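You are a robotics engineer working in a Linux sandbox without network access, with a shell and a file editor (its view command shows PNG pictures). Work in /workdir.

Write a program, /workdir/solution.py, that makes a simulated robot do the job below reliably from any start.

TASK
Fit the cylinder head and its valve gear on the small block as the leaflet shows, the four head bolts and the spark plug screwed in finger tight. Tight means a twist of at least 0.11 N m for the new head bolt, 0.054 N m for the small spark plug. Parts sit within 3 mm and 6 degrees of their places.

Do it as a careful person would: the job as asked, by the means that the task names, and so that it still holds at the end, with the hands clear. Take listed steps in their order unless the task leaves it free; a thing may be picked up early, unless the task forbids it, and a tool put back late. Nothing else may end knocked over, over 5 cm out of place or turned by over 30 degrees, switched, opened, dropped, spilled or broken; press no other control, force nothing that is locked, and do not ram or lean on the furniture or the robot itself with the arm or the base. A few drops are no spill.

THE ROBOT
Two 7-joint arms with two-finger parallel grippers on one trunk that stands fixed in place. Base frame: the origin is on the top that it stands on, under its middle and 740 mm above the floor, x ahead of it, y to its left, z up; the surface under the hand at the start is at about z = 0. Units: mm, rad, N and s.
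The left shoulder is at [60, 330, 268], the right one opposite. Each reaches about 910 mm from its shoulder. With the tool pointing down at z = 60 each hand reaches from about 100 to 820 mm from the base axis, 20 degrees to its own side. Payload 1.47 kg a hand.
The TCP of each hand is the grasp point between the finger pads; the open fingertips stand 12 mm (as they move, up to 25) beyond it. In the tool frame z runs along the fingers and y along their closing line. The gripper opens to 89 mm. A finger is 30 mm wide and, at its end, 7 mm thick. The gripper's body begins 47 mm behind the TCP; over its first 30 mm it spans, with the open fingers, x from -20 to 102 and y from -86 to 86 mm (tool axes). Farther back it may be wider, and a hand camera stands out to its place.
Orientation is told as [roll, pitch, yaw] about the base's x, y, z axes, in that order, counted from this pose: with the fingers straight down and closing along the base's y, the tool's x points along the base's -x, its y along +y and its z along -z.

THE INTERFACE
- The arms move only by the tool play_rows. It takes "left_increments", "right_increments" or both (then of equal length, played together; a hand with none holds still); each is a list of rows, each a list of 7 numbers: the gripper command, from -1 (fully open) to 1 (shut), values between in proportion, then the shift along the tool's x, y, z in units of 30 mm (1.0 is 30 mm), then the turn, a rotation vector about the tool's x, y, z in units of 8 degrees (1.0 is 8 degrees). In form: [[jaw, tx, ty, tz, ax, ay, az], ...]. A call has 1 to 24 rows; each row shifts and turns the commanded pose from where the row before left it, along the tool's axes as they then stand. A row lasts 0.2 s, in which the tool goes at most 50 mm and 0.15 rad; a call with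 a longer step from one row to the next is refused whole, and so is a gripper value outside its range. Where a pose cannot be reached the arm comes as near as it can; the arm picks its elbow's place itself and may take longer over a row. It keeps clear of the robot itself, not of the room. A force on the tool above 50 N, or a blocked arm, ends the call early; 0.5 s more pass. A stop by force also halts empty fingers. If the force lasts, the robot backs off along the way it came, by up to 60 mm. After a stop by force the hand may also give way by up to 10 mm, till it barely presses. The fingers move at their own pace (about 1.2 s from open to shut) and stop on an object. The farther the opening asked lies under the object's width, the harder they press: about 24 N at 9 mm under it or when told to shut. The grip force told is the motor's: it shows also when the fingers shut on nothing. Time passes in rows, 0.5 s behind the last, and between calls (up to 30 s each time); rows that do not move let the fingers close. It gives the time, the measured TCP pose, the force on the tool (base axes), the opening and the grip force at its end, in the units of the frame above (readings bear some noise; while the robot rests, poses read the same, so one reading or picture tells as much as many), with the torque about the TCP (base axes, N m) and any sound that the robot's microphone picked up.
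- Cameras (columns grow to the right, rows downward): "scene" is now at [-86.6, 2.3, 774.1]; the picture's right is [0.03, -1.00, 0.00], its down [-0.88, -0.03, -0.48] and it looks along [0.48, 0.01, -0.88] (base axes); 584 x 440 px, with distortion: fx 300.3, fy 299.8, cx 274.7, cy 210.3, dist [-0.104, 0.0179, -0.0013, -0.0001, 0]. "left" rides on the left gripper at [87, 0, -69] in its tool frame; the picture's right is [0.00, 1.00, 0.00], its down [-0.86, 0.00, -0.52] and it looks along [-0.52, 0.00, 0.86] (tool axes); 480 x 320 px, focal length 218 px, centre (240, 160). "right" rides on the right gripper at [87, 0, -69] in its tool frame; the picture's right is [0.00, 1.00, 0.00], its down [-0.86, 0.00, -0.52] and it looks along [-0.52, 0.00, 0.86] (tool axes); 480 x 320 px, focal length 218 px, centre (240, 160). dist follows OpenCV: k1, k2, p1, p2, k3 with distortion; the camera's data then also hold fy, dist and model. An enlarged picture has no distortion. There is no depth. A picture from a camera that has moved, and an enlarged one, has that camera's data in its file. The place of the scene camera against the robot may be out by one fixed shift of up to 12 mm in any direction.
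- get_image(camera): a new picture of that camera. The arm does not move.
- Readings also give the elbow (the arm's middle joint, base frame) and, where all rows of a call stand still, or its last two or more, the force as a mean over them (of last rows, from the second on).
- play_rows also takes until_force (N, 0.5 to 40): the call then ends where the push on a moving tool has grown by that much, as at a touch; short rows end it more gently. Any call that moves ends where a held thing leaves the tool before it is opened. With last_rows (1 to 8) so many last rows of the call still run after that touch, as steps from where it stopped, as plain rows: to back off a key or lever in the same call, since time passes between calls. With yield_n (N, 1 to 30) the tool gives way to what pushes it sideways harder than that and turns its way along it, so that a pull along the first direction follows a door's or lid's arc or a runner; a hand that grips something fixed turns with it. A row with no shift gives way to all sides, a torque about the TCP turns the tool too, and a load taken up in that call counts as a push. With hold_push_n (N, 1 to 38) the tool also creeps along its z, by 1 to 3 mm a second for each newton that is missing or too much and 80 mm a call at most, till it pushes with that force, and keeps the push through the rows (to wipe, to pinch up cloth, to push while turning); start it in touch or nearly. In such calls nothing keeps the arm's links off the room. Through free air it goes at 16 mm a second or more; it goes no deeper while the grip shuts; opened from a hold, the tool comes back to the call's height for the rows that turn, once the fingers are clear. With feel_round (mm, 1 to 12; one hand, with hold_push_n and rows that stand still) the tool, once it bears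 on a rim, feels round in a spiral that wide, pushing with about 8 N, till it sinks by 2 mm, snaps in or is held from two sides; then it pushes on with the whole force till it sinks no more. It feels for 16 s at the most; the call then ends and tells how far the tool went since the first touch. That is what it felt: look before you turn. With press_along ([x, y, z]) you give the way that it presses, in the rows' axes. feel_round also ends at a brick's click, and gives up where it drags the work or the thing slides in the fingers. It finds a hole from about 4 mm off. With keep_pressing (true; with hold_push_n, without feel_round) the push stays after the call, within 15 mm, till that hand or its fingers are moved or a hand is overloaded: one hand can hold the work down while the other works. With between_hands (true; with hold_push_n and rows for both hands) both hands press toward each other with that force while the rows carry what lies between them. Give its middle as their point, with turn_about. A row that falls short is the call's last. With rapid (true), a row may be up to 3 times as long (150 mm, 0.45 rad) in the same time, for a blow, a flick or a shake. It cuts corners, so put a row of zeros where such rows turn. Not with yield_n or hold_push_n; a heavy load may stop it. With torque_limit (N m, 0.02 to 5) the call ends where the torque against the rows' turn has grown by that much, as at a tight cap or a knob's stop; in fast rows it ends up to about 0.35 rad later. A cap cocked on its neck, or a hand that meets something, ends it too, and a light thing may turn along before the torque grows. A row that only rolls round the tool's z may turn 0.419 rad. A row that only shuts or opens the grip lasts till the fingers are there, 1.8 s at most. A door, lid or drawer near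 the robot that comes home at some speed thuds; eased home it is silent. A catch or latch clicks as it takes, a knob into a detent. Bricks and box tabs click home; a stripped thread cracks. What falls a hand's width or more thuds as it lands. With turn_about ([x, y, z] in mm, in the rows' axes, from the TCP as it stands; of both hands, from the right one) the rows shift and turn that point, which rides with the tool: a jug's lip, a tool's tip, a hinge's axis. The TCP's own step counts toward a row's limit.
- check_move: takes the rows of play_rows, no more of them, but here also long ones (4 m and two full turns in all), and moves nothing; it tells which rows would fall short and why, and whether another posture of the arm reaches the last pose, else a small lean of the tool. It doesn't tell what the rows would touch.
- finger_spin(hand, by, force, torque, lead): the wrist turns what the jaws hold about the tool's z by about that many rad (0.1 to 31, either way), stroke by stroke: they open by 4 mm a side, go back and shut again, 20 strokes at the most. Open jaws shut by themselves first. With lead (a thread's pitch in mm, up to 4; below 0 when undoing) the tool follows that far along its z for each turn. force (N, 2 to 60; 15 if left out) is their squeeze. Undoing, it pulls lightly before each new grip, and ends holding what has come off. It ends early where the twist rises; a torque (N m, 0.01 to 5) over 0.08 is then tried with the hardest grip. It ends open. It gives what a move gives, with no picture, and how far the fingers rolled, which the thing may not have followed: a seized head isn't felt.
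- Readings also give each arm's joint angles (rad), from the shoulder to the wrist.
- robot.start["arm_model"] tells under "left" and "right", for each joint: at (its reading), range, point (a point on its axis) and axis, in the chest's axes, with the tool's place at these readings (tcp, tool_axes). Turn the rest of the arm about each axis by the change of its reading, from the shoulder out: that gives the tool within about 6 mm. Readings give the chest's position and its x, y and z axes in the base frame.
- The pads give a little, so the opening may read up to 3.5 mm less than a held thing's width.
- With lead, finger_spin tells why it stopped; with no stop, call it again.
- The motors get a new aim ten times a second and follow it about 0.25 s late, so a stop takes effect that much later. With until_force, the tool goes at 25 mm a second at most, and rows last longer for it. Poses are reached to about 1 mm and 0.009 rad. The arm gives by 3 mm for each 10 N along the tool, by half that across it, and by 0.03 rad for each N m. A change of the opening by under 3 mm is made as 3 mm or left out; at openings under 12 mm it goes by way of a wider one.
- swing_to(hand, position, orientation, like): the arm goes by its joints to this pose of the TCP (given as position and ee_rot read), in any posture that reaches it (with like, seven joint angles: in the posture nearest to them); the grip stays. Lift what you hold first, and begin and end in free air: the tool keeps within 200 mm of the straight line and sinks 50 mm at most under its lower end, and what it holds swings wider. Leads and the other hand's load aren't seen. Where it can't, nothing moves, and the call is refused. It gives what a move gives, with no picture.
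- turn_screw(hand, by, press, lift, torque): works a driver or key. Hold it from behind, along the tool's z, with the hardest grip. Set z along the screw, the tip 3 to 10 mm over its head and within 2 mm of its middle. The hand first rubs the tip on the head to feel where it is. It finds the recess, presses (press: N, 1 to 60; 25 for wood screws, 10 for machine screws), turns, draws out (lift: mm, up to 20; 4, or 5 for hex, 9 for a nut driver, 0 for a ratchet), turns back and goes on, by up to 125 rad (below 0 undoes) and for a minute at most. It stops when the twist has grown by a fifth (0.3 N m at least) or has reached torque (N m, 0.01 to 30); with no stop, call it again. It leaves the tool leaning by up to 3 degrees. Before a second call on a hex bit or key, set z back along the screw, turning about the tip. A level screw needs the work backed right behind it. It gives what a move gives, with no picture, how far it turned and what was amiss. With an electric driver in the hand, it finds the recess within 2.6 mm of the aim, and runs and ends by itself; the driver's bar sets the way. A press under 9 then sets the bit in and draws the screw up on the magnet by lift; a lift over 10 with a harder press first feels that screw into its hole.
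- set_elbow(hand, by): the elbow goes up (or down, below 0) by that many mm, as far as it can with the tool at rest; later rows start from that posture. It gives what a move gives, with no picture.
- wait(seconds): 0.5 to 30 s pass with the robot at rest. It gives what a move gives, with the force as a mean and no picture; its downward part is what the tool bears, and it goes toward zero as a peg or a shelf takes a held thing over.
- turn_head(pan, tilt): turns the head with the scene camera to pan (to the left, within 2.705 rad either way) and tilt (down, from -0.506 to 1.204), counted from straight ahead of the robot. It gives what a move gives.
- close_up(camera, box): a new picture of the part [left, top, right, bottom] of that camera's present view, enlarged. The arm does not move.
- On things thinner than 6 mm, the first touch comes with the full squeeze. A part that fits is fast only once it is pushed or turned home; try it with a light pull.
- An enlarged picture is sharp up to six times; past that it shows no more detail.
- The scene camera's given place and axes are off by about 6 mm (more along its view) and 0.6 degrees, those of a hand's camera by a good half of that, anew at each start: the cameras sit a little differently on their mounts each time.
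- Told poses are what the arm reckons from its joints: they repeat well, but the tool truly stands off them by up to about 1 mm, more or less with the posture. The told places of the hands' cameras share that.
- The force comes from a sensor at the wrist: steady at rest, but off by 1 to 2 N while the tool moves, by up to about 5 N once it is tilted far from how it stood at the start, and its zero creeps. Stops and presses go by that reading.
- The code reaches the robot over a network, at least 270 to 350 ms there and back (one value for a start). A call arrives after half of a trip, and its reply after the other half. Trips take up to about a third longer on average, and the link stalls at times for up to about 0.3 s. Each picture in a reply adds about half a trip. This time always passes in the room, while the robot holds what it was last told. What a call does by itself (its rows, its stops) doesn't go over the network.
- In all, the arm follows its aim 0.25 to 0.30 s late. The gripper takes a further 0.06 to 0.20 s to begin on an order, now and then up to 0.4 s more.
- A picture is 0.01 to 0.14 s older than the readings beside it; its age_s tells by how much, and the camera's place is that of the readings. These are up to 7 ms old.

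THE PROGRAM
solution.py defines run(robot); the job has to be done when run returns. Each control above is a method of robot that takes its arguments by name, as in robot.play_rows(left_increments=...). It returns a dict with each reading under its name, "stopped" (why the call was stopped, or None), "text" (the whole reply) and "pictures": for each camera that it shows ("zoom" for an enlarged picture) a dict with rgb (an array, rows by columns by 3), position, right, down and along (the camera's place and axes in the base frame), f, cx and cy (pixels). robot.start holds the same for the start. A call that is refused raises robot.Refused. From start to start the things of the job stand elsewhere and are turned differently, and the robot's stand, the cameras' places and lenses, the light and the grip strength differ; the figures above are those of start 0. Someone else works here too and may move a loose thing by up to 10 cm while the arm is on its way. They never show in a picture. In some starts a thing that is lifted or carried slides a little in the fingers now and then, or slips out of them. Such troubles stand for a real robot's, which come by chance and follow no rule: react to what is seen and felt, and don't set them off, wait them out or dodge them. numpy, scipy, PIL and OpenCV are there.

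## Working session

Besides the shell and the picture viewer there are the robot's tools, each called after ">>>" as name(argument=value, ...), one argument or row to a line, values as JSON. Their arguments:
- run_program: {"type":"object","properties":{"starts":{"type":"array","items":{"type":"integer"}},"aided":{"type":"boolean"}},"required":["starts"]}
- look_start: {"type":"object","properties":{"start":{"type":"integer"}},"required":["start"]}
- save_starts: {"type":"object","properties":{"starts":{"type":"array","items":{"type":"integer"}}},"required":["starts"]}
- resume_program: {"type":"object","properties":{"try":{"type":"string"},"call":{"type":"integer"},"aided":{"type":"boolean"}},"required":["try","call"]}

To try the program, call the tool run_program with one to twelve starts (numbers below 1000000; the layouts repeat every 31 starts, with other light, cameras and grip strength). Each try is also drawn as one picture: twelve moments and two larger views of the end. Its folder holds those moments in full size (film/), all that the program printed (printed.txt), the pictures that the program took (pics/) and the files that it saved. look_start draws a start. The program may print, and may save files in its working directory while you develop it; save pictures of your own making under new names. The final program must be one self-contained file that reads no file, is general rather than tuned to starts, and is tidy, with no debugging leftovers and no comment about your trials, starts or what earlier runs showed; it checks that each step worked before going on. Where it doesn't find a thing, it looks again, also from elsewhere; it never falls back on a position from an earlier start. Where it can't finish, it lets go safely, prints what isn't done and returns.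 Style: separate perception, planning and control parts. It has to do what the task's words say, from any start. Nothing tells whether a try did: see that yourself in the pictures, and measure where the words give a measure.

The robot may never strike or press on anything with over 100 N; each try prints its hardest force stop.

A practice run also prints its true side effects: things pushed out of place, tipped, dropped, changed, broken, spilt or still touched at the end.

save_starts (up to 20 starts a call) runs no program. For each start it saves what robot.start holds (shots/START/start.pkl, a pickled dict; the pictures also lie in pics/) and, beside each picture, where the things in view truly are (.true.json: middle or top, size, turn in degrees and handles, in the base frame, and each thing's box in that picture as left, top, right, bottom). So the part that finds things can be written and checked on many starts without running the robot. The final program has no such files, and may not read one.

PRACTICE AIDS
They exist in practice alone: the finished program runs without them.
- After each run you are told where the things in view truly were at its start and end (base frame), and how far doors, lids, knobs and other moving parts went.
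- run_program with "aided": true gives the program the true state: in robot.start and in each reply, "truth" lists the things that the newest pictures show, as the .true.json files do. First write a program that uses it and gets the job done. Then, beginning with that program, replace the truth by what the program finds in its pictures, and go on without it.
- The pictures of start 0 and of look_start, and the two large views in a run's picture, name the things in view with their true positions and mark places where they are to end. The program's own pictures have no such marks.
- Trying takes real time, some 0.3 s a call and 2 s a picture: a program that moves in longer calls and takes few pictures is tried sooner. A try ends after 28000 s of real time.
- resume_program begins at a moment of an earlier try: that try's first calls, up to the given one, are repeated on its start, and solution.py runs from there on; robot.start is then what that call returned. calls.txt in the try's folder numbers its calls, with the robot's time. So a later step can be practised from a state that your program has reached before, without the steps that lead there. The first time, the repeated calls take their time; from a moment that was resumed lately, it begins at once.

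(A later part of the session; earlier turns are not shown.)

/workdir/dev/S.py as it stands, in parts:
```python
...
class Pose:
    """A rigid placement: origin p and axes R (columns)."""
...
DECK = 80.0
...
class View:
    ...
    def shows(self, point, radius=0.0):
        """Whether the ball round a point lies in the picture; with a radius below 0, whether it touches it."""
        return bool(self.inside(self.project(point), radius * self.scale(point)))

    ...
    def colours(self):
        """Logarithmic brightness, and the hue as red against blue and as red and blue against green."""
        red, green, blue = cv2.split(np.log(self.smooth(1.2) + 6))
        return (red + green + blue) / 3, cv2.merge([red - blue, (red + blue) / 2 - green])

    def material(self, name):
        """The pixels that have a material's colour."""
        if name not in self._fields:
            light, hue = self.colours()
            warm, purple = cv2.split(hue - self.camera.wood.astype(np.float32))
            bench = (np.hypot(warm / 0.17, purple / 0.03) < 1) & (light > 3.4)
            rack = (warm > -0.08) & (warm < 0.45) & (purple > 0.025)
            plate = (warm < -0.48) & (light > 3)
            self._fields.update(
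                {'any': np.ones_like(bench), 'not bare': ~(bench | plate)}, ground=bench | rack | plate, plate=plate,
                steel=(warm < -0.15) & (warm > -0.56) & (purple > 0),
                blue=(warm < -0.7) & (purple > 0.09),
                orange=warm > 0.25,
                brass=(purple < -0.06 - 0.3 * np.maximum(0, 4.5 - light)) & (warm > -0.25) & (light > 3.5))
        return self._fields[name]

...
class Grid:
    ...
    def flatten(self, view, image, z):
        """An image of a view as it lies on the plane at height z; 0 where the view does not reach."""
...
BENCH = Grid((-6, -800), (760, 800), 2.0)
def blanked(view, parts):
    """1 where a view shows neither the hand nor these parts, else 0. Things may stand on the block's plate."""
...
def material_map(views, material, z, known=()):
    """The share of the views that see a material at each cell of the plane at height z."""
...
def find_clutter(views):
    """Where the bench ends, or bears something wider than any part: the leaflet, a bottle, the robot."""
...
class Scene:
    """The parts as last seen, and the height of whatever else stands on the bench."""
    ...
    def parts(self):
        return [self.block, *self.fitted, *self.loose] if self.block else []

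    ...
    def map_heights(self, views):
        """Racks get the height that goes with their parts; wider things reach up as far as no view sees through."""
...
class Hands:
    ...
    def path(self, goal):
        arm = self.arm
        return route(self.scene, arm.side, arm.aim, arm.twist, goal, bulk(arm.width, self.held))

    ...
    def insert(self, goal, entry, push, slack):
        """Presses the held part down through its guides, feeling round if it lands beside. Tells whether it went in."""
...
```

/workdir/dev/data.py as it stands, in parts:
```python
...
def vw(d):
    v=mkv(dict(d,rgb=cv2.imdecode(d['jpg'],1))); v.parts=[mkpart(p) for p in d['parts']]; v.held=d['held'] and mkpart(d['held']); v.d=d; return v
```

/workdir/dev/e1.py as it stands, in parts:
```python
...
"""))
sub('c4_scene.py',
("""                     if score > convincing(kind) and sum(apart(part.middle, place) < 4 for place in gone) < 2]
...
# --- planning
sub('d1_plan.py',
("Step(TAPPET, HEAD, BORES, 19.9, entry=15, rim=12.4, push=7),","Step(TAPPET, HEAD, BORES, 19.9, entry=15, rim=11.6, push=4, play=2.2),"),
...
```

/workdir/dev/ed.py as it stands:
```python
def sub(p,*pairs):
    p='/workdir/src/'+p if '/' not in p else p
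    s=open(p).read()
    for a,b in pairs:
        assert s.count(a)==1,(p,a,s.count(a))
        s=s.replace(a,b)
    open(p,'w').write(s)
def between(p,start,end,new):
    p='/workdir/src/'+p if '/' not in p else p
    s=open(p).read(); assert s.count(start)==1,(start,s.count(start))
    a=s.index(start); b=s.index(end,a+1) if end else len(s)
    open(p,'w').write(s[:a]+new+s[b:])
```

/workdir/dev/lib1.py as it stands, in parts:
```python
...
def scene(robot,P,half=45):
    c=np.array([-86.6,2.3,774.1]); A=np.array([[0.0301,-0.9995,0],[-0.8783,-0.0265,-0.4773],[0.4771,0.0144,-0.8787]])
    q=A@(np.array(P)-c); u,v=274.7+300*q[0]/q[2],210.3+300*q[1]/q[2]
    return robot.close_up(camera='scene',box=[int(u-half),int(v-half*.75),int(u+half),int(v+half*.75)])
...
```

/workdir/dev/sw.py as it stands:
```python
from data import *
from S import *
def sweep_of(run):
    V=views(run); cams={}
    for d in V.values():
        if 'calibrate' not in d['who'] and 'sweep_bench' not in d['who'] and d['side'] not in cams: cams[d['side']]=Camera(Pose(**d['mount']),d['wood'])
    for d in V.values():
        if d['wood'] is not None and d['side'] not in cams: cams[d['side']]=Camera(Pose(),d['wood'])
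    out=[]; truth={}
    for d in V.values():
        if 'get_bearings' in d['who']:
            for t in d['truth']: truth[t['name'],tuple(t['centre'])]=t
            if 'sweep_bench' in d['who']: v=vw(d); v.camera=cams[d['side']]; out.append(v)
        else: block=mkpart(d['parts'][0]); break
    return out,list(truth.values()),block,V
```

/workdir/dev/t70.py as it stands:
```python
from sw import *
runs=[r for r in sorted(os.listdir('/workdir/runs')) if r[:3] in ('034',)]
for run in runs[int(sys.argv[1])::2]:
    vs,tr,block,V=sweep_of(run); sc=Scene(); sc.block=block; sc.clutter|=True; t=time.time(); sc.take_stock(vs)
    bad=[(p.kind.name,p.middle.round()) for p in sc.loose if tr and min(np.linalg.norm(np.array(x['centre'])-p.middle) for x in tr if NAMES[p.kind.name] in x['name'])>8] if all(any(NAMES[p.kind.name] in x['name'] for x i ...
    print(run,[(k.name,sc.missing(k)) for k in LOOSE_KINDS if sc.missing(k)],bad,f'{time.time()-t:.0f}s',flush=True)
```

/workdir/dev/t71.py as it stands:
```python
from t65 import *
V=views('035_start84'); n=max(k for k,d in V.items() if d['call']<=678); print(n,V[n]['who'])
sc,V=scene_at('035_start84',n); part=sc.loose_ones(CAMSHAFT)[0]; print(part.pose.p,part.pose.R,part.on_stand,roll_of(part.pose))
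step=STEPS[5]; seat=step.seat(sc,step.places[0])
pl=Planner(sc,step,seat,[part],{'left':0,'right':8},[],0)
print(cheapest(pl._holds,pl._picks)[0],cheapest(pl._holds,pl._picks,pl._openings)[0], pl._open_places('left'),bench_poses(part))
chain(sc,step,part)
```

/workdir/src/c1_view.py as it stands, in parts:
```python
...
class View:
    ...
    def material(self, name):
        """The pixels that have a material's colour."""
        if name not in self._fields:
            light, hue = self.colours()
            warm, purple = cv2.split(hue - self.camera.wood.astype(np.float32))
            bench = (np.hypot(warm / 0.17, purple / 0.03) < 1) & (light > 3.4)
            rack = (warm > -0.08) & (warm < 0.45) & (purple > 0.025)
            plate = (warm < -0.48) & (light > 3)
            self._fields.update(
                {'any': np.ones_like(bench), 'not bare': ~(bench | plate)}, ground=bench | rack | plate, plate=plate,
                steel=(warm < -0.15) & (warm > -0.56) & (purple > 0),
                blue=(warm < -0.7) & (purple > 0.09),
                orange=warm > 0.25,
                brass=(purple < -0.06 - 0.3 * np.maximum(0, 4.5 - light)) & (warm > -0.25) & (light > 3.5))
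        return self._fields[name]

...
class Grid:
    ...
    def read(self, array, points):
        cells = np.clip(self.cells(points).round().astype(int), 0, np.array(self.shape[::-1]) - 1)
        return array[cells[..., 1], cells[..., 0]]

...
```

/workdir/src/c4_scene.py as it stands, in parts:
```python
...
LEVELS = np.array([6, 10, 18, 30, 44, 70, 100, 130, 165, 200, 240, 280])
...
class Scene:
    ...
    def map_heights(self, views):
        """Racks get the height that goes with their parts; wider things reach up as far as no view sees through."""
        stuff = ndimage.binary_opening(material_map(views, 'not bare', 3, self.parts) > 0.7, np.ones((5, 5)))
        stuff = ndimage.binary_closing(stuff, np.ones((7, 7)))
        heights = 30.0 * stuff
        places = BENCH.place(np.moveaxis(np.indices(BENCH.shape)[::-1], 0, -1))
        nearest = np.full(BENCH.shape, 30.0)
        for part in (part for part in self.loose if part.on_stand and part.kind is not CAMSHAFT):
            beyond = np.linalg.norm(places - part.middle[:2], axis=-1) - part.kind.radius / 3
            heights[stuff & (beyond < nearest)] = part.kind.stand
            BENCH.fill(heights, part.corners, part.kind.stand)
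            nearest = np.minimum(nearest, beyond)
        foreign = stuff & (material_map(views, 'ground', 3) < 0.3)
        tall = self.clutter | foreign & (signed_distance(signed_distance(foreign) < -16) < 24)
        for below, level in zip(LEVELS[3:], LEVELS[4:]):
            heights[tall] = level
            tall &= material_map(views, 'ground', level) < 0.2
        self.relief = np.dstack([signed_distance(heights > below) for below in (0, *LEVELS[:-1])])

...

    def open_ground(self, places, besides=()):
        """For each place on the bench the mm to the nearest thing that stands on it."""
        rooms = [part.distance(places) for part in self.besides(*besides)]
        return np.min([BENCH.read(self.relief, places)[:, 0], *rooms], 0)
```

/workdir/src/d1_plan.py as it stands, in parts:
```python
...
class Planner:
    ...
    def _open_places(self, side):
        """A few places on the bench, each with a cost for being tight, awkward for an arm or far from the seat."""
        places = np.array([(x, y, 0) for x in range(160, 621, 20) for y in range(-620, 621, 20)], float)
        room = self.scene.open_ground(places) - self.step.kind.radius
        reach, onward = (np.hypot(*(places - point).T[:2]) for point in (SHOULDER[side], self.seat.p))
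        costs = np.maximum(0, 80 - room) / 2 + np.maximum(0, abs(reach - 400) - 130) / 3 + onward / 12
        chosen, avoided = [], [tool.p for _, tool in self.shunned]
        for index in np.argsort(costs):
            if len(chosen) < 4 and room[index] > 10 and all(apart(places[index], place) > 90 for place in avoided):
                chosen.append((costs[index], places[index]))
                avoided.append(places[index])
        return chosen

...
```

View /workdir/pics/m.png

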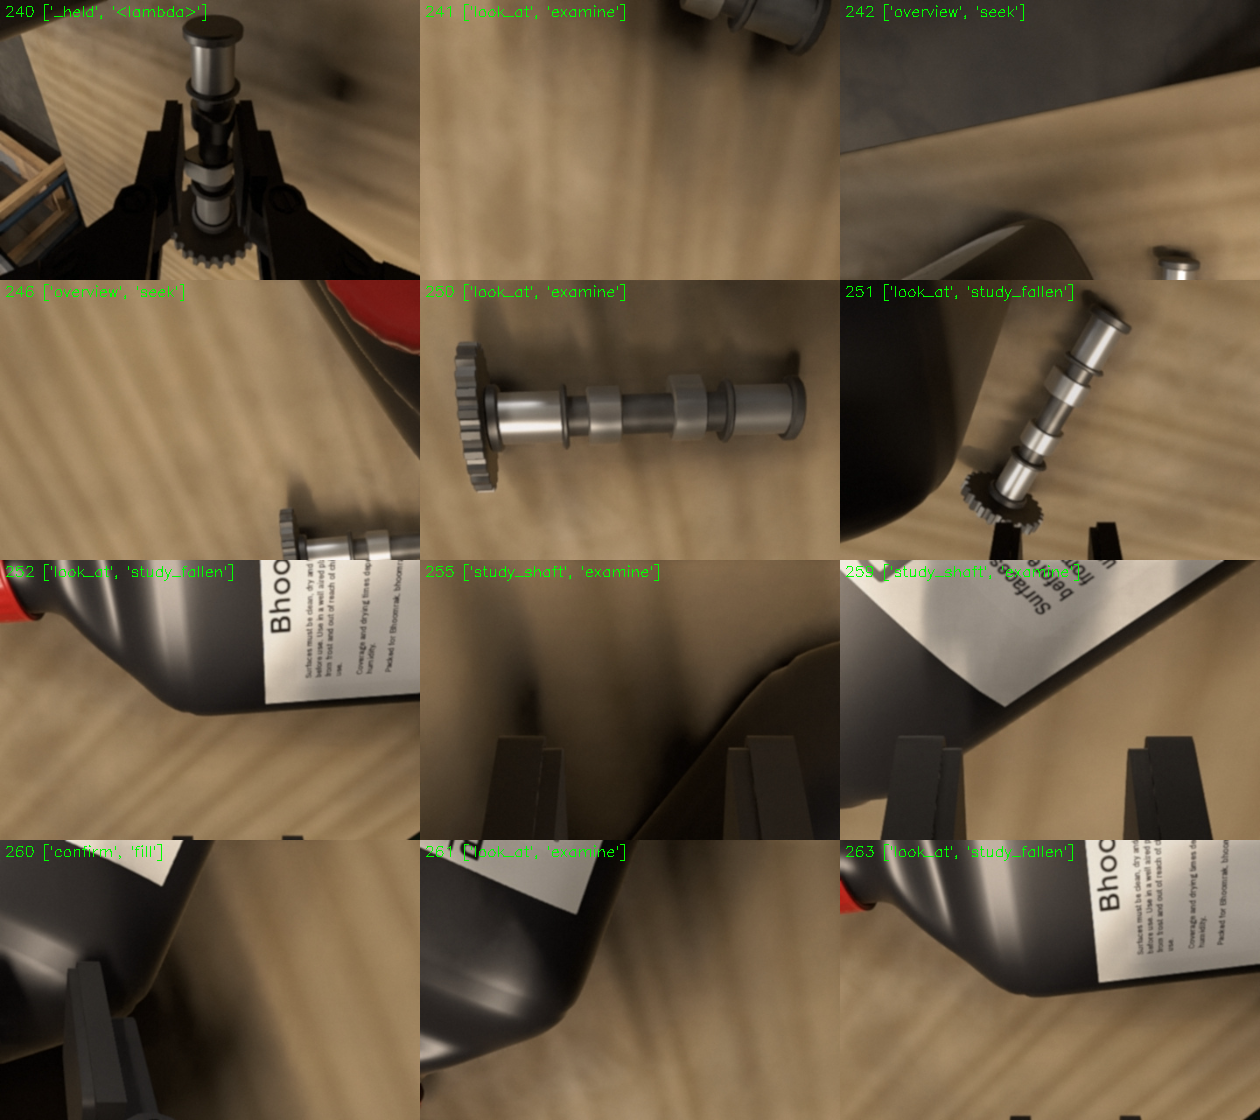

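```bash
cd /workdir/dev; cat > t77.py <<'EOF'
from t50 import *
import sys
def hmap(sc):
    H=np.zeros(BENCH.shape); 
    for i,l in enumerate(LEVELS): H[sc.relief[...,i]<0]=l
    return H
def draw(sc,vs,name):
    H=hmap(sc); im=cv2.applyColorMap((H/280*255).astype(np.uint8),cv2.COLORMAP_JET)
    s=np.zeros((*BENCH.shape,3)); n=np.zeros(BENCH.shape)
    for v in vs:
        f=blanked(v,[]).astype(np.float32); s+=BENCH.flatten(v,v.rgb*f[...,None],0); n+=BENCH.flatten(v,f,0)
    top=(s/np.maximum(n,.3)[...,None]).astype(np.uint8)[...,::-1]
    o=lambda a:np.ascontiguousarray(np.transpose(a,(1,0,2))[::-1,::-1])
    return np.vstack([o(top),o(im)])
if __name__=='__main__':
    run=sys.argv[1]
    vs,tr,block,V=sweep_of(run); sc=Scene(); sc.block=block; sc.clutter=find_clutter(vs); sc.loose=[p for p in vw(V[236]).parts[1:] if not p.on_block]
    v2=[vw(d) for d in V.values() if 'survey' in d['who'] and d['call']<560]; print(len(vs),len(v2))
    sc.map_heights(vs); a=draw(sc,vs,'a'); sc.clutter&=find_clutter(v2); sc.map_heights(v2); b=draw(sc,v2,'b')
    cv2.imwrite('/workdir/pics/m.png',np.hstack([a,b]))
    for n in (250,251,252): print(n,V[n]['hand']['p'].round(),round(Pose(**V[n]['hand']).yaw),vw(V[n]).eye.p.round())
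EOF
python3 t77.py 036_start115
```

```text
48 88
250 [510. 599. 146.] -106 [534. 688. 223.]
251 [527. 650. 146.] -166 [616. 674. 222.]
252 [522. 652. 146.] -46 [456. 717. 223.]
```

View /workdir/pics/m.png

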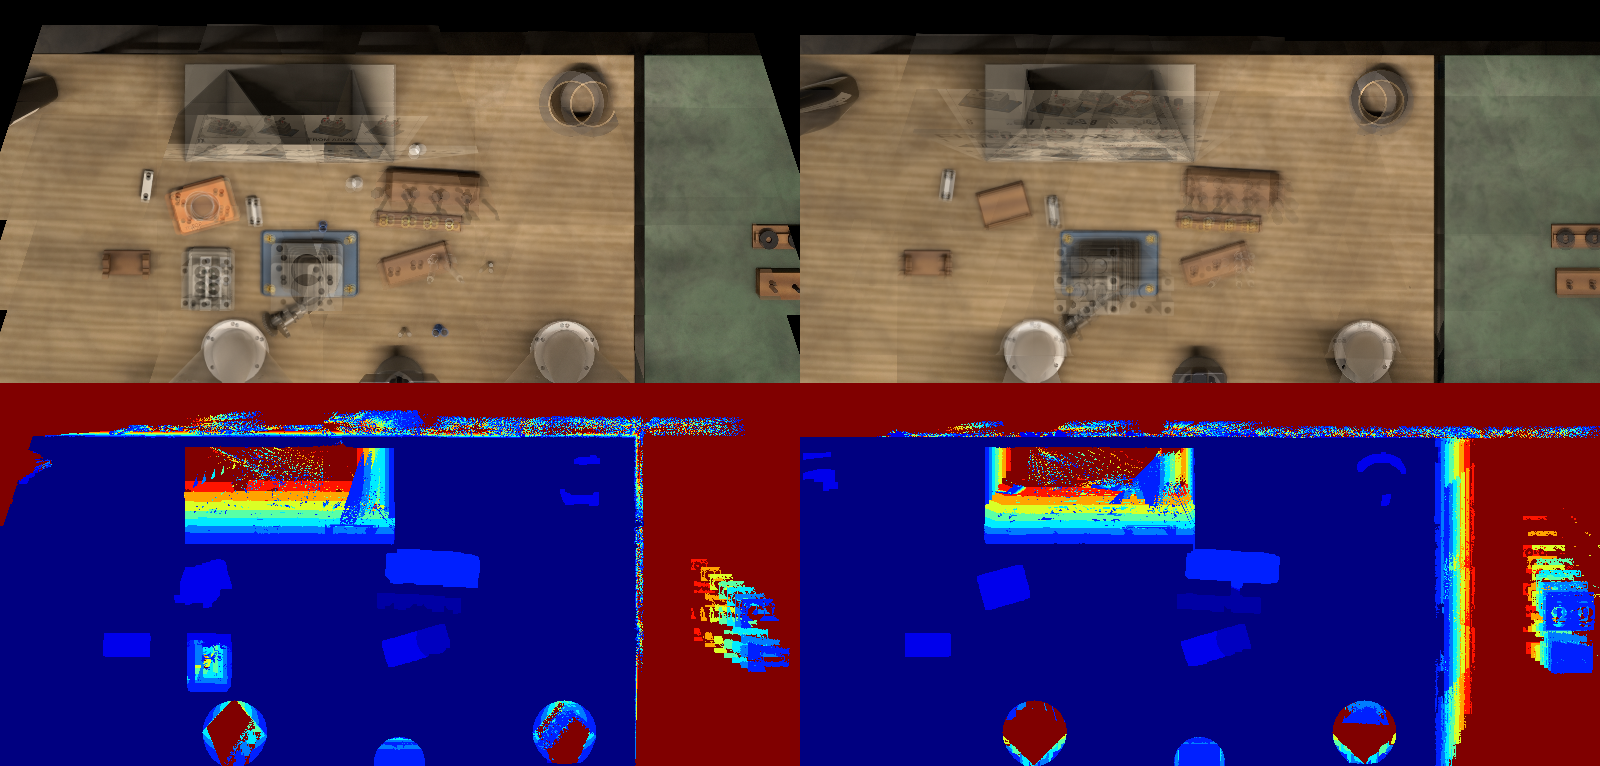

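```bash
cd /workdir/dev; cat > t78.py <<'EOF'
from t77 import *
import pickle
def load(run):
    f=f'/tmp/sw_{run}.pkl'
    vs,tr,block,V=sweep_of(run)
    n0=min(n for n,d in V.items() if 'get_bearings' not in d['who']); loose=vw(V[n0]).parts[1:]
    return vs,block,loose,V
if __name__=='__main__':
  for run in sys.argv[1:]:
    vs,block,loose,V=load(run); sc=Scene(); sc.block=block; sc.clutter=find_clutter(vs); sc.loose=loose; sc.map_heights(vs)
    cv2.imwrite(f'/tmp/hm_{run}.png',draw(sc,vs,'a'))
EOF
(python3 t78.py 036_start93 036_start94 036_start95 036_start96 036_start97 036_start98 & python3 t78.py 036_start99 036_start100 036_start101 036_start102 036_start104 036_start115; wait); python3 - <<'EOF'
import cv2,numpy as np
ims=[cv2.resize(cv2.imread(f'/tmp/hm_036_start{n}.png'),None,fx=.5,fy=.5,interpolation=cv2.INTER_AREA) for n in (93,94,95,96,97,98,99,100,101,102,104,115)]
cv2.imwrite('/workdir/pics/m.png',np.vstack([np.hstack(ims[i:i+4]) for i in (0,4,8)]))
EOF
```

```text
(no output)
```

View /workdir/pics/m.png

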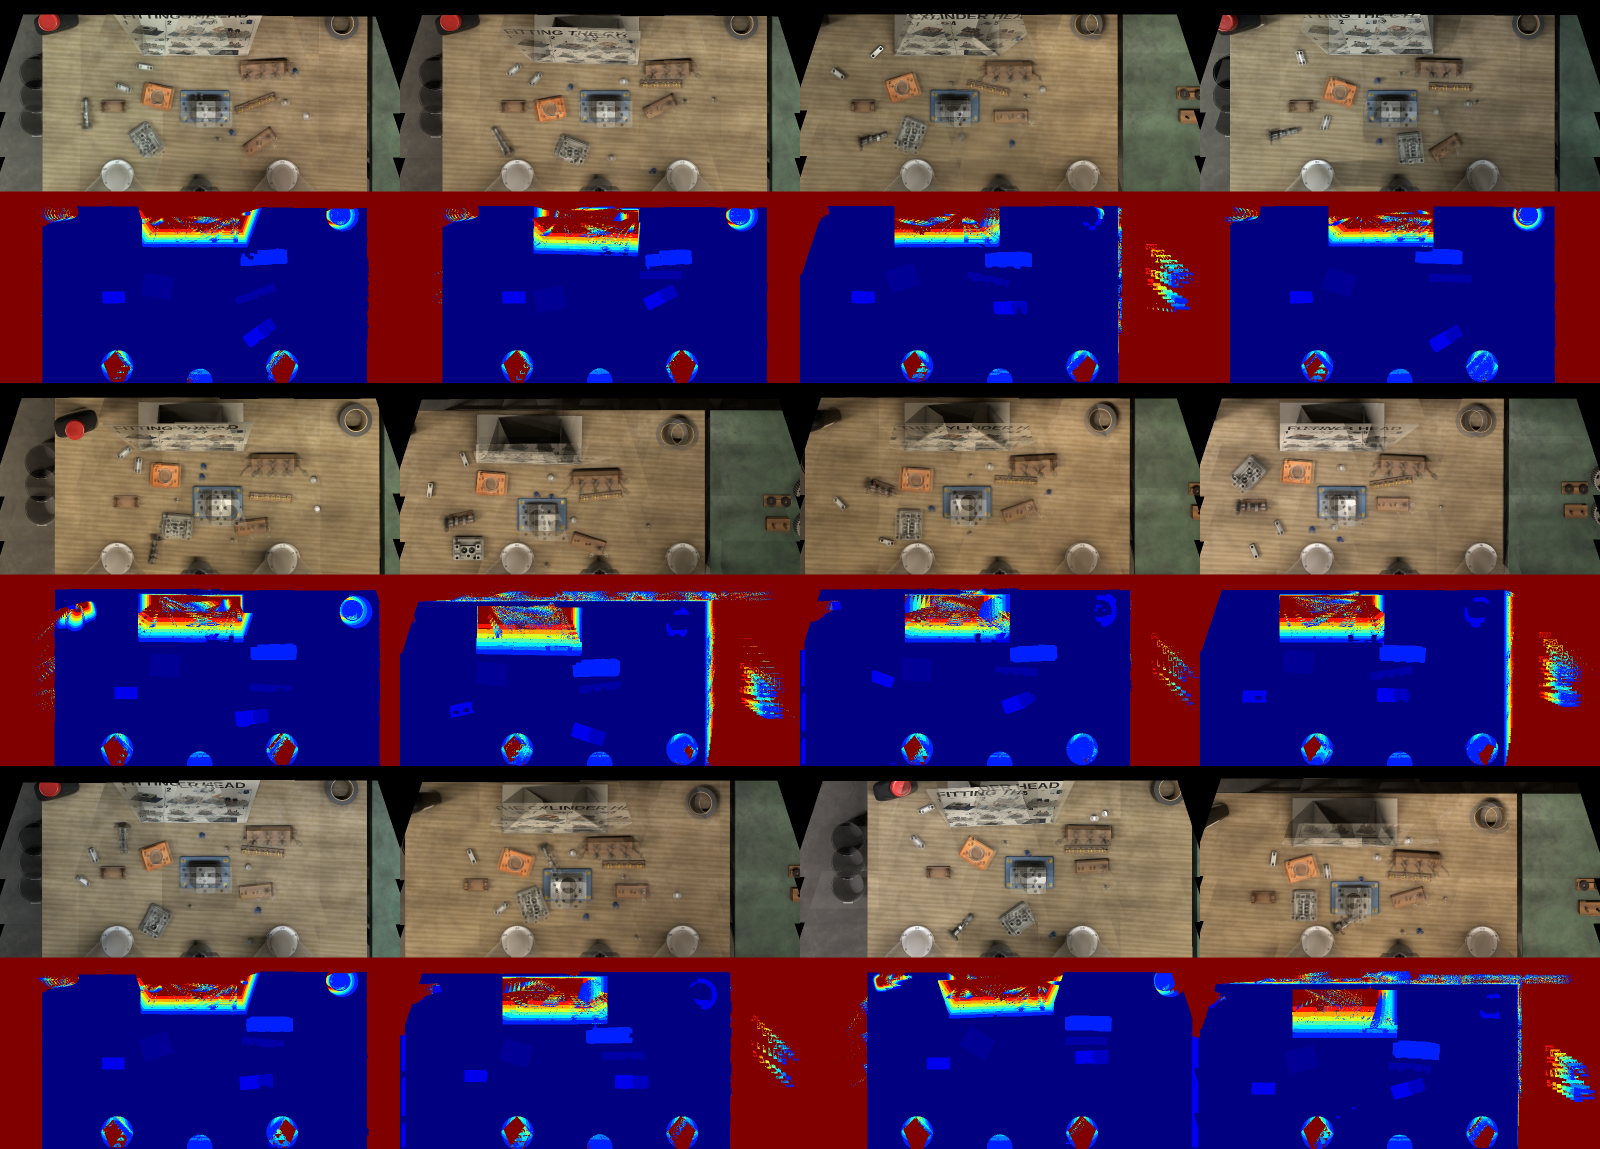

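```bash
cd /workdir/dev; cat > t79.py <<'EOF'
from t78 import *
rows=[]
for run,later in (('036_start115',0),('036_start115',1),('036_start99',0),('036_start97',0),('036_start98',0)):
    vs,block,loose,V=load(run)
    if later: vs=[vw(d) for d in V.values() if 'survey' in d['who'] and d['call']<560]
    out=[]
    for tgt in ((600,715,40),(610,-600,30),(300,100,0)):
        c=[v for v in vs if v.shows(np.array(tgt,float),0)]
        if run.endswith('97') and tgt[1]>700: c=[v for v in vs if v.shows(np.array((600,500,40),float),0)]
        if not c: out+= [np.zeros((160,240,3),np.uint8)]*2; continue
        v=c[len(c)//2]; light,hue=v.colours(); g=v.material('ground'); b=~v.material('not bare')
        ref=np.quantile(light[g],0.7); rel=light-ref
        m=np.zeros((*g.shape,3),np.uint8); m[g]=(0,160,0); m[g&(rel<-0.5)]=(0,255,255); m[g&(rel<-0.75)]=(0,128,255); m[g&(rel<-1.0)]=(0,0,255)
        a=bgr(v).copy(); cv2.putText(a,f'{ref:.2f}',(4,30),0,1,(0,255,0),2)
        out+=[cv2.resize(a,(240,160)),cv2.resize(m,(240,160))]
    rows.append(np.hstack(out))
cv2.imwrite('/workdir/pics/m.png',np.vstack(rows))
EOF
python3 t79.py
```

```text
(no output)
```

View /workdir/pics/m.png

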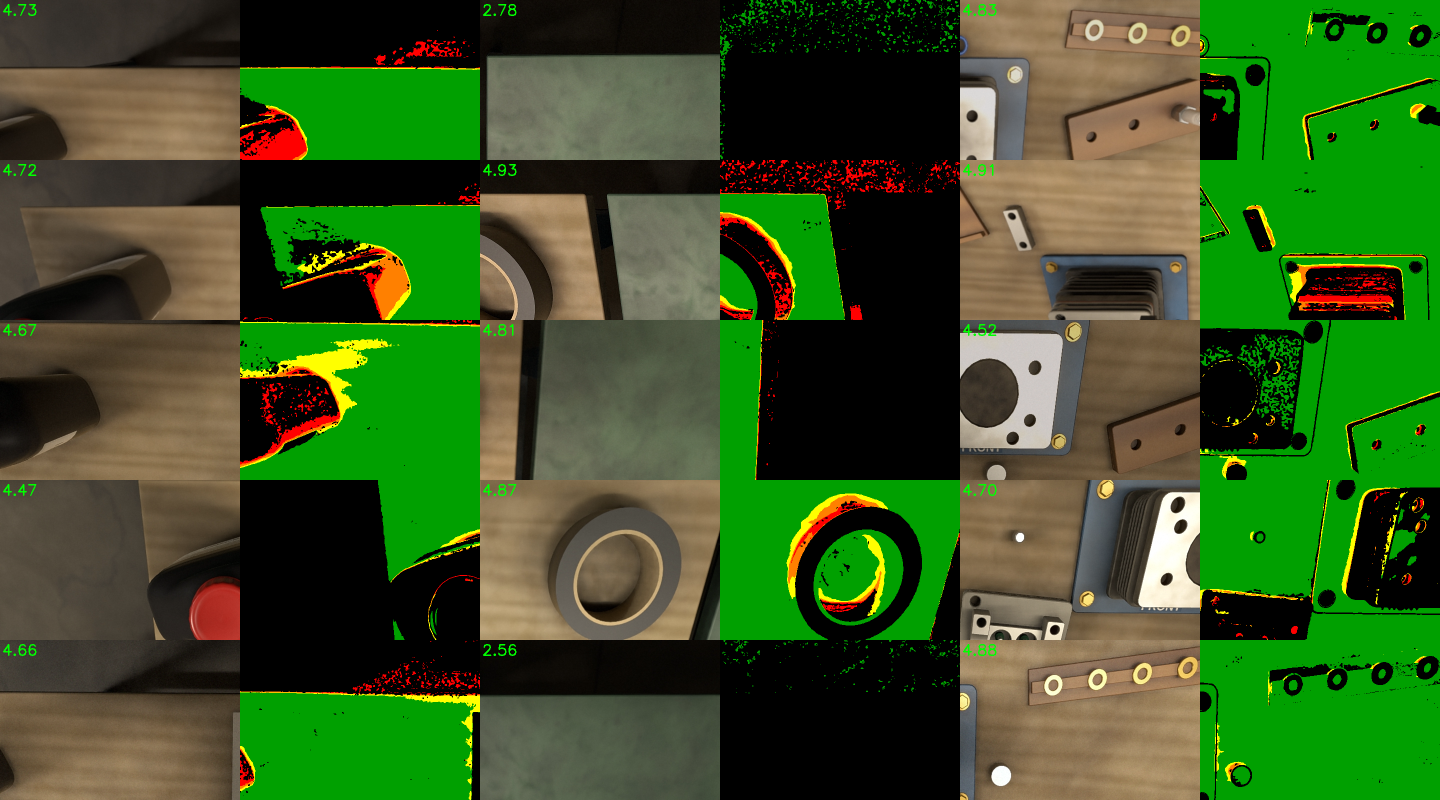

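```bash
cd /workdir; cat > /tmp/e39.py <<'EOF'
import sys; sys.path.insert(0,'/workdir/dev')
from ed import *
sub('c1_view.py',
("""        \"\"\"The pixels that have a material's colour.\"\"\"
""","""        \"\"\"The pixels that have a material's colour. A dark, glossy thing takes on the hue of the bench.\"\"\"
"""),
("""            self._fields.update(
                {'any': np.ones_like(bench), 'not bare': ~(bench | plate)}, ground=bench | rack | plate, plate=plate,
""","""            bright = plate | (bench | rack) & (light > max(4.3, np.quantile(np.append(light[bench], 0), 0.7)) - 0.7)
            self._fields.update(
                {'any': np.ones_like(bench), 'not bare': ~(bench | plate), 'bright ground': bright},
                ground=bench | rack | plate, foreign=~bright, plate=plate,
"""))
sub('c4_scene.py',
("foreign = stuff & (material_map(views, 'ground', 3) < 0.3)","foreign = material_map(views, 'foreign', 3, self.parts) > 0.7"),
("tall &= material_map(views, 'ground', level) < 0.2","tall &= material_map(views, 'bright ground', level) < 0.2"),
("""    def open_ground(self, places, besides=()):
""","""    def headroom(self, places):
        \"\"\"For each place on the bench the mm to the bench's edge, or to the nearest thing that towers over the parts.\"\"\"
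        return BENCH.read(self.relief, places)[:, np.searchsorted(LEVELS, DECK)]

    def open_ground(self, places, besides=()):
"""))
sub('d1_plan.py',
("""        costs = np.maximum(0, 80 - room) / 2 + np.maximum(0, abs(reach - 400) - 130) / 3 + onward / 12
""","""        costs = np.maximum(0, 80 - room) / 2 + np.maximum(0, abs(reach - 400) - 130) / 3 + onward / 12
        costs += np.maximum(0, 170 - self.scene.headroom(places)) / 3
"""))
EOF
python3 /tmp/e39.py; awk 'length>120' src/*.py; python3 dev/data.py dev/x_log.py; cd dev; cat > t80.py <<'EOF'
from t78 import *
for spec in sys.argv[1:]:
    run,later=spec.split(':'); vs,block,loose,V=load(run); sc=Scene(); sc.block=block; sc.clutter=find_clutter(vs); sc.loose=loose
    if later=='1':
        ds=[d for d in V.values() if 'survey' in d['who']]; ds=[d for i,d in enumerate(ds) if d['call']-ds[0]['call']<150]; vs=[vw(d) for d in ds]
        ps=vs[-1].parts; sc.block=ps[0]; sc.loose=[p for p in ps[1:] if not p.on_block]; sc.fitted=[p for p in ps[1:] if p.on_block]; sc.clutter&=find_clutter(vs)
    sc.map_heights(vs); cv2.imwrite(f'/tmp/hm_{spec}.png',draw(sc,vs,'a'))
EOF
grep -c SURVEY ../runs/036_*/log.txt | tr '\n' ' '
(python3 t80.py 036_start93:0 036_start94:0 036_start95:0 036_start96:0 036_start97:0 036_start98:0 036_start102:1 036_start97:1 & python3 t80.py 036_start99:0 036_start100:0 036_start101:0 036_start102:0 036_start104:0 036_start115:0 036_start115:1 035_start84:1; wait); python3 - <<'EOF'
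import cv2,numpy as np,os
L=[f'036_start{n}:0' for n in (93,94,95,96,97,98,99,100,101,102,104,115)]+['036_start115:1','036_start102:1','036_start97:1','035_start84:1']
ims=[cv2.resize(cv2.imread(f'/tmp/hm_{n}.png')[383:],None,fx=.5,fy=.5,interpolation=cv2.INTER_AREA) if os.path.exists(f'/tmp/hm_{n}.png') else np.zeros((192,400,3),np.uint8) for n in L]
cv2.imwrite('/workdir/pics/m.png',np.vstack([np.hstack(ims[i:i+4]) for i in (0,4,8,12)]))
EOF
```

```text
        """For each place on the bench the mm to the bench's edge, or to the nearest thing that towers over the parts."""
../runs/036_start100/log.txt:0 ../runs/036_start101/log.txt:0 ../runs/036_start102/log.txt:1 ../runs/036_start104/log.txt:0 ../runs/036_start115/log.txt:5 ../runs/036_start93/log.txt:0 ../runs/036_start94/log.txt:0 ../runs/036_start95/log.txt:0 ../runs/036_start96/log.txt:0 ../runs/036_start97/log.txt:1 ../runs/036_start98/log.txt:0 ../runs/036_start99/log.txt:0 
```

View /workdir/pics/m.png

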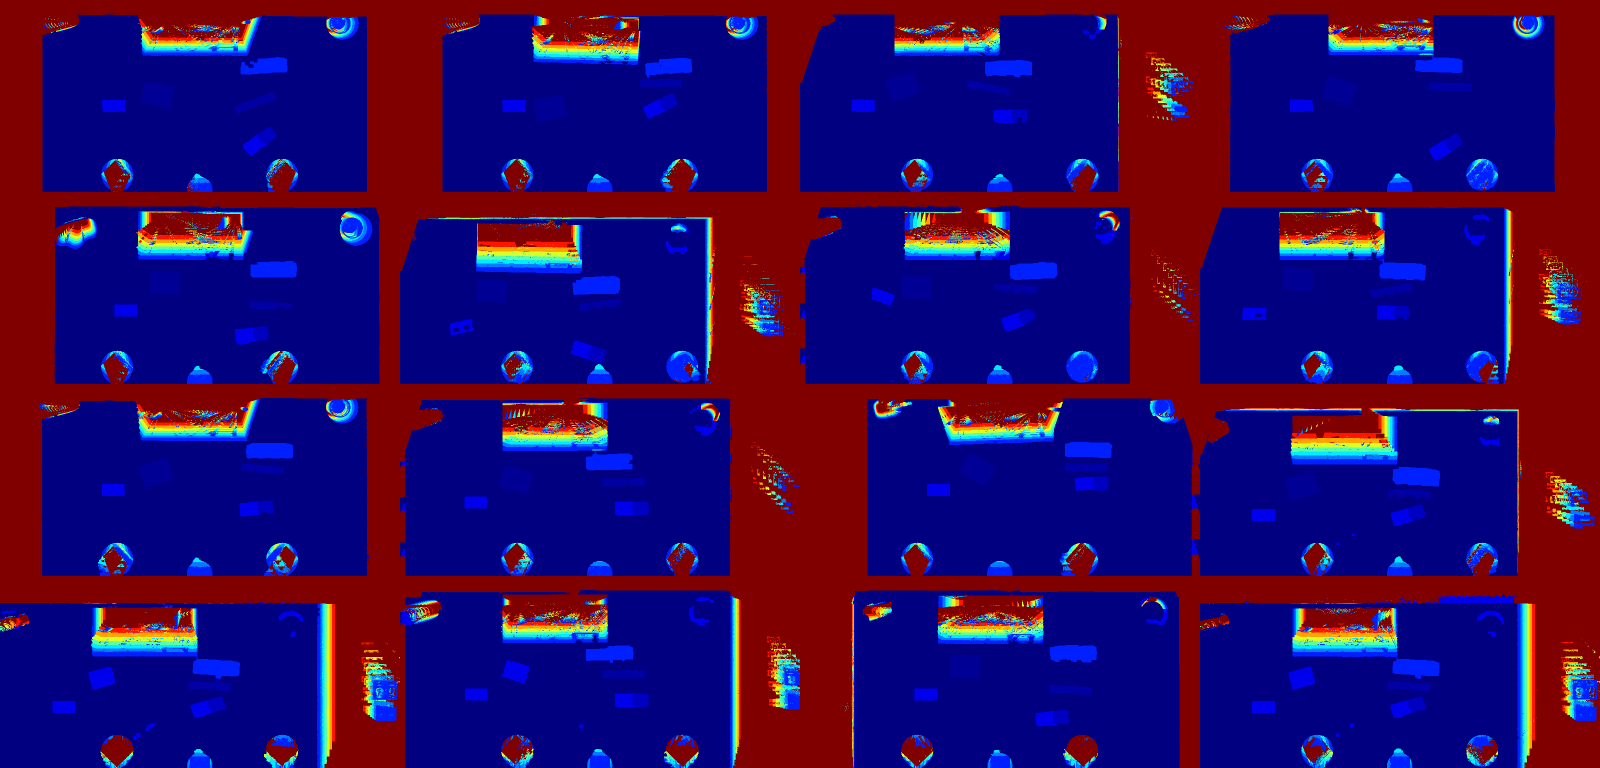

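```bash
cd /workdir; cat > /tmp/e40.py <<'EOF'
import sys; sys.path.insert(0,'/workdir/dev')
from ed import *
sub('c4_scene.py',("the mm to the bench's edge, or to the nearest thing that towers over the parts.","the mm to its edge, or to the nearest thing that towers over the parts."))
EOF
python3 /tmp/e40.py; awk 'length>120' src/*.py; python3 dev/data.py dev/x_log.py; rm -f /tmp/sc_*.pkl; cd dev; python3 t71.py 2>&1 | tail -3 | cut -c1-330; cd ..; grep -E "SETBACK|SEEK|DRAG|way tappet|studied|SURVEY|AGAIN|NOT SEEN|HIGH|SPOT" runs/036_start102/log.txt | cut -c1-170; echo; grep -B12 -A14 "plug does not go in" runs/036_start98/log.txt | cut -c1-200; grep -E "AGAIN|NOT SEEN|HIGH|SLID|DRAG|SPOT" runs/036_start{93,94,95,96,97,98,99,100,101,104}/log.txt | cut -c6-170
```

```text
10.558846804658614 51.62068597367506 [(np.float64(55.190850222367374), array([400., 620.,   0.])), (np.float64(60.95961652620888), array([ 160., -140.,    0.])), (np.float64(65.1173442020688), array([ 240., -200.,    0.])), (np.float64(65.8148754689702), array([520., 560.,   0.]))] [<S.Pose object at 0x7f1f99de6db0>, <S.Pose obj
  way left hold 3 lean 0 crowd 8 (array([400., 620.,  23.]), 0) 4s
  way left hold 0 lean 0 crowd 0 None 0s
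 317   452  438 way tappet left lean0 hold0 tw91 open34 g[ 2.  4. 33.] crowd0 seat tilt0
 329   472  445 SETBACK the tappet slipped out of the fingers
 342   482  474 SEEK tappet [374. 115. 123.] True [array([ 245., -310.,    8.]), array([370., 162.,  11.])]
 354   518  489   studied #123 True [ 244.8 -309.5    8.2] tilt0
 356   518  495 way tappet right lean-12 hold0 tw-6 open34 g[ 0.  0. 36.] crowd0 seat tilt12
 387   587  579   studied #133 True [371.1 163.5  11. ] tilt90
 388   587  650 DRAG tappet right from[371. 164.  11.] by[ 44. -12.   0.] tilt24
 407   663  709   studied #137 False [393.  156.8  11. ] tilt90
 419   673  762 SEEK tappet [393. 157.  11.] True [array([379., 161.,  11.])]
 419   673  762 SETBACK the tappet is not where it was
 429   719  833   studied #148 True [379.  161.2  11. ] tilt90
 430   719  876 DRAG tappet right from[379. 161.  11.] by[ 44. -13.   0.] tilt24
 450   791  936   studied #152 False [399.7 154.9  11. ] tilt90
 462   800  953 SEEK tappet [400. 155.  11.] True [array([376., 163.,  11.])]
 462   800  953 SETBACK the tappet is not where it was
 472   838  989   studied #163 True [375.5 163.   11. ] tilt90
 473   838 1027 DRAG tappet right from[375. 163.  11.] by[ 44. -14.   0.] tilt24
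 497   918 1074   studied #167 True [396.  155.1  11. ] tilt90
 499   918 1092 way tappet left lean45 hold0 tw-81 open34 g[ 0. 21. 20.] crowd136 SPOT[160. -20.   0.]
 529   984 1116   studied #174 True [163.4 -23.6   8.2] tilt0
 531   984 1119 way tappet left lean35 hold0 tw-137 open34 g[  0.   6. -13.] crowd14 SPOT[160.    71.75  11.  ]
 563  1058 1170   studied #181 True [160.1  72.7  11. ] tilt90
 578  1120 1224   studied #184 True [160.8  74.2  11. ] tilt90
 607  1344 1525 SETBACK no way to take the tappet
 742  1447 1608 SURVEY missing []
 756  1504 1642   studied #275 True [159.8  72.7  11. ] tilt90
 758  1504 1663 way tappet left lean-35 hold0 tw-20 open34 g[ 0. 22. 15.] crowd2 SPOT[420. 120.   0.]
 782  1563 1683   studied #282 True [419.8 124.5   8.2] tilt0
 784  1563 1687 way tappet left lean35 hold0 tw-61 open34 g[  0.   6. -13.] crowd19 SPOT[527.14 484.12  11.  ]
 812  1624 1721   studied #289 True [526.2 482.5  11. ] tilt90
 814  1624 1734 way tappet left lean35 hold0 tw12 open34 g[-0. 22. 15.] crowd6 SPOT[160. 580.   0.]
 842  1680 1756   studied #296 True [159.8 584.5   8.2] tilt0
 844  1680 1758 way tappet left lean0 hold0 tw7 open34 g[-1. -5. 33.] crowd0 seat tilt0
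 916  1794 1877 SETBACK the camshaft slipped out of the fingers
 929  1803 1903 SEEK camshaft [395. 199.  81.] True [array([393., 199.,  21.])]
 940  1845 1925   studied #325 True [392.7 199.   20.4] tilt38
1103  2086 2112 SETBACK the washer slipped out of the fingers
1116  2095 2130 SEEK washer [ 364. -116.   75.] True [array([365., -75.,  16.]), array([366., -32.,  16.]), array([ 365., -116.,   16.])]

 852  1940 1615    finger_spin l [] at[215. 268. 178.] STOP=None | fingers rolled: 15.708
 853  1973 1639    finger_spin l [] at[216. 269. 176.] STOP=the twist at the wrist rose to the torque asked for | fingers rolled: 3.613
 853  1973 1639   screwed (True, np.float64(8.599999999999994))
 858  1980 1642   examined #257 plug [107.5   3.1  43. ]
 860  1980 1643 way plug left lean-12 hold0 tw52 open23 g[ 1. -1. 77.] crowd0 seat tilt12
 863  1985 1644   confirmed #258 [107.5   3.1  43. ]
 867  1991 1646   gripped #259 plug [107.6   3.2  43. ] w11.5 F[-0.4 -0.2  0.5]
 869  1994 1647   lifted #260 plug [107.4   3.   85.7] w11.5 F[-0.1 -0.4  0. ]
 871  1999 1651   entry #261 plug [209.3 230.6 157.1] w11.5 F[-0.2 -0.1  0.2]
 876  2008 1667   lowered left=11.9 aside[-0.7 -0.4]
 877  2025 1709    play_rows l ['hold_push_n', 'press_along', 'feel_round'] at[208. 229. 183.] STOP=None | the left tool went since the first touch: [-1.5, -0.2, -0.4]
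 878  2028 1716   lowered left=11.8 aside[-2.2 -0.6]
 879  2029 1718 SETBACK the plug does not go in
 881  2034 1723   entry #262 plug [105.7   1.9  82.2] w11.5 F[-0.1  0.2  0.1]
 887  2047 1729   lowered left=12.5 aside[ 0.4 -0.7]
 888  2064 1740    play_rows l ['hold_push_n', 'press_along', 'feel_round'] at[106.   1.  95.] STOP=None | the left tool went since the first touch: [-2.7, -0.8, 0.0]
 889  2067 1742   lowered left=12.3 aside[-2.7 -0.7]
 895  2076 1747   examined #263 plug [107.8   3.   43. ]
 897  2076 1750 way plug left lean-12 hold0 tw52 open23 g[ 1. -1. 77.] crowd0 seat tilt12
 900  2082 1751   confirmed #264 [107.8   3.   43. ]
 906  2090 1754   gripped #265 plug [107.9   3.3  43. ] w11.5 F[-0.2 -0.2  0.7]
 908  2093 1756   lifted #266 plug [108.2   3.3  85.2] w11.5 F[ 0.2 -0.1  0.3]
 910  2099 1759   entry #267 plug [209.1 231.1 157.4] w11.5 F[-0.2 -0.1  0.1]
 913  2105 1764   lowered left=-0.1 aside[-0.6 -0.4]
 919  2111 1770   placed #269 plug off[ 0.6 -0.2  0. ] roll0.0 ok
 930  2188 1862    finger_spin l [] at[209. 230. 174.] STOP=None | fingers rolled: 17.628
 931  2232 1922    finger_spin l [] at[209. 230. 172.] STOP=the twist at the wrist rose to the torque asked for | fingers rolled: 7.645
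036_start93/log.txt: 149   232  508 DRAG dowel left from[387.   3.  20.] by[60.  0.  0.] tilt12
036_start93/log.txt: 202   372  600 way dowel right lean45 hold0 tw140 open22 g[ 0. 24. 28.] crowd19 SPOT[180. -40.   0.]
036_start93/log.txt: 219   410  646 way dowel right lean0 hold0 tw-33 open22 g[ 0. 23. 21.] crowd13 SPOT[175.76 -51.23   4.91]
036_start93/log.txt: 252   484  701 way dowel left lean45 hold0 tw-43 open22 g[ 0. 24. 28.] crowd16 SPOT[180.  60.   0.]
036_start94/log.txt: 385   555  700 way camshaft left lean0 hold4 tw6 open31 g[ 40.  -4. -17.] crowd0 SPOT[160.    80.    16.42]
036_start94/log.txt: 456   749  984   placed #158 camshaft off[0.6 0.3 0.9] roll-73.5 AGAIN
036_start95/log.txt: 228   319  348   SLID #91 [ 0.6 -1.1 -2. ] [ 0.  -0.4  0. ]
036_start96/log.txt: 224   326  352   SLID #91 [-0.4 -0.6  3.1] [-0.  -0.2  0. ]
036_start96/log.txt: 409   635  750   placed #146 camshaft off[ 0.5 -0.1  1. ] roll-73.2 AGAIN
036_start97/log.txt: 363   451  423   SLID #179 [-0.4  0.4  3.3] [-0.  -0.5 -0. ]
036_start97/log.txt: 596   882 1019   placed #255 camshaft off[0.6 0.  1. ] roll-70.1 AGAIN
036_start98/log.txt: 204   316  369 way dowel left lean12 hold0 tw-126 open22 g[-0. 23. 24.] crowd35 SPOT[188.06 -78.77   4.91]
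036_start98/log.txt: 232   382  421 way dowel left lean45 hold0 tw-117 open22 g[ 0. 24. 28.] crowd16 SPOT[380. 280.   0.]
036_start99/log.txt: 229   300  299   SLID #91 [ 5.9  0.2 -3.3] [ 0.  13.5 -0. ]
```

```bash
cd /workdir/dev; (timeout 200 python3 mock.py 22 > /tmp/a.txt 2>&1 & timeout 200 python3 t70.py > /tmp/b.txt 2>&1; wait); cat /tmp/a.txt; tail -2 /tmp/mock/log.txt; grep SPOT /tmp/mock/log.txt; tail -12 /tmp/b.txt | cut -c1-200; cd ..; python3 dev/data.py; cp -r src old/src_037; python3 -c "
import ast;ast.parse(open('solution.py').read()); import solution"; grep -nE "open\(|pickle|truth|_say|start [0-9]|trial|TODO" solution.py; head -30 solution.py; wc -l solution.py
```

```text
 739   463   61   screwed (True, np.float64(7.5))
 742   467   61 END []
 350   204   46 way camshaft left lean0 hold3 tw-5 open31 g[ 1. -9. 15.] crowd14 SPOT[400.   620.    16.46]
Traceback (most recent call last):
  File "/workdir/dev/t70.py", line 3, in <module>
    for run in runs[int(sys.argv[1])::2]:
                        ~~~~~~~~^^^
IndexError: list index out of range
690:        def misses(trial):
691:            pose = moved(start, about, freedoms, trial)
692:            return np.concatenate([found.misses(pose) for found in matches] + [0.3 * trial])
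"""Fits the cylinder head and its valve gear on the block.

Perception fits models of the parts to the pictures of the hands' cameras. Planning picks an arm, a grasp
and a route for each step of the leaflet. Control moves the arms and seats the parts by feel. The job ties
these together: it looks at each part before and after it is moved, and tries again where that went wrong.

Lengths are in mm and angles in degrees unless a name says otherwise.
"""
from collections import Counter
from contextlib import suppress
from copy import copy
from dataclasses import dataclass, replace
from functools import lru_cache
from heapq import heappop, heappush
from itertools import islice, product

import cv2
import numpy as np
from scipy import ndimage
from scipy.optimize import least_squares
from scipy.spatial.transform import Rotation


# ----------------------------------------------------------------------------------------------
# Geometry
# ----------------------------------------------------------------------------------------------

X, Y, Z = np.eye(3)
TOOL_DOWN = np.diag([-1.0, 1.0, -1.0])

2470 solution.py
```

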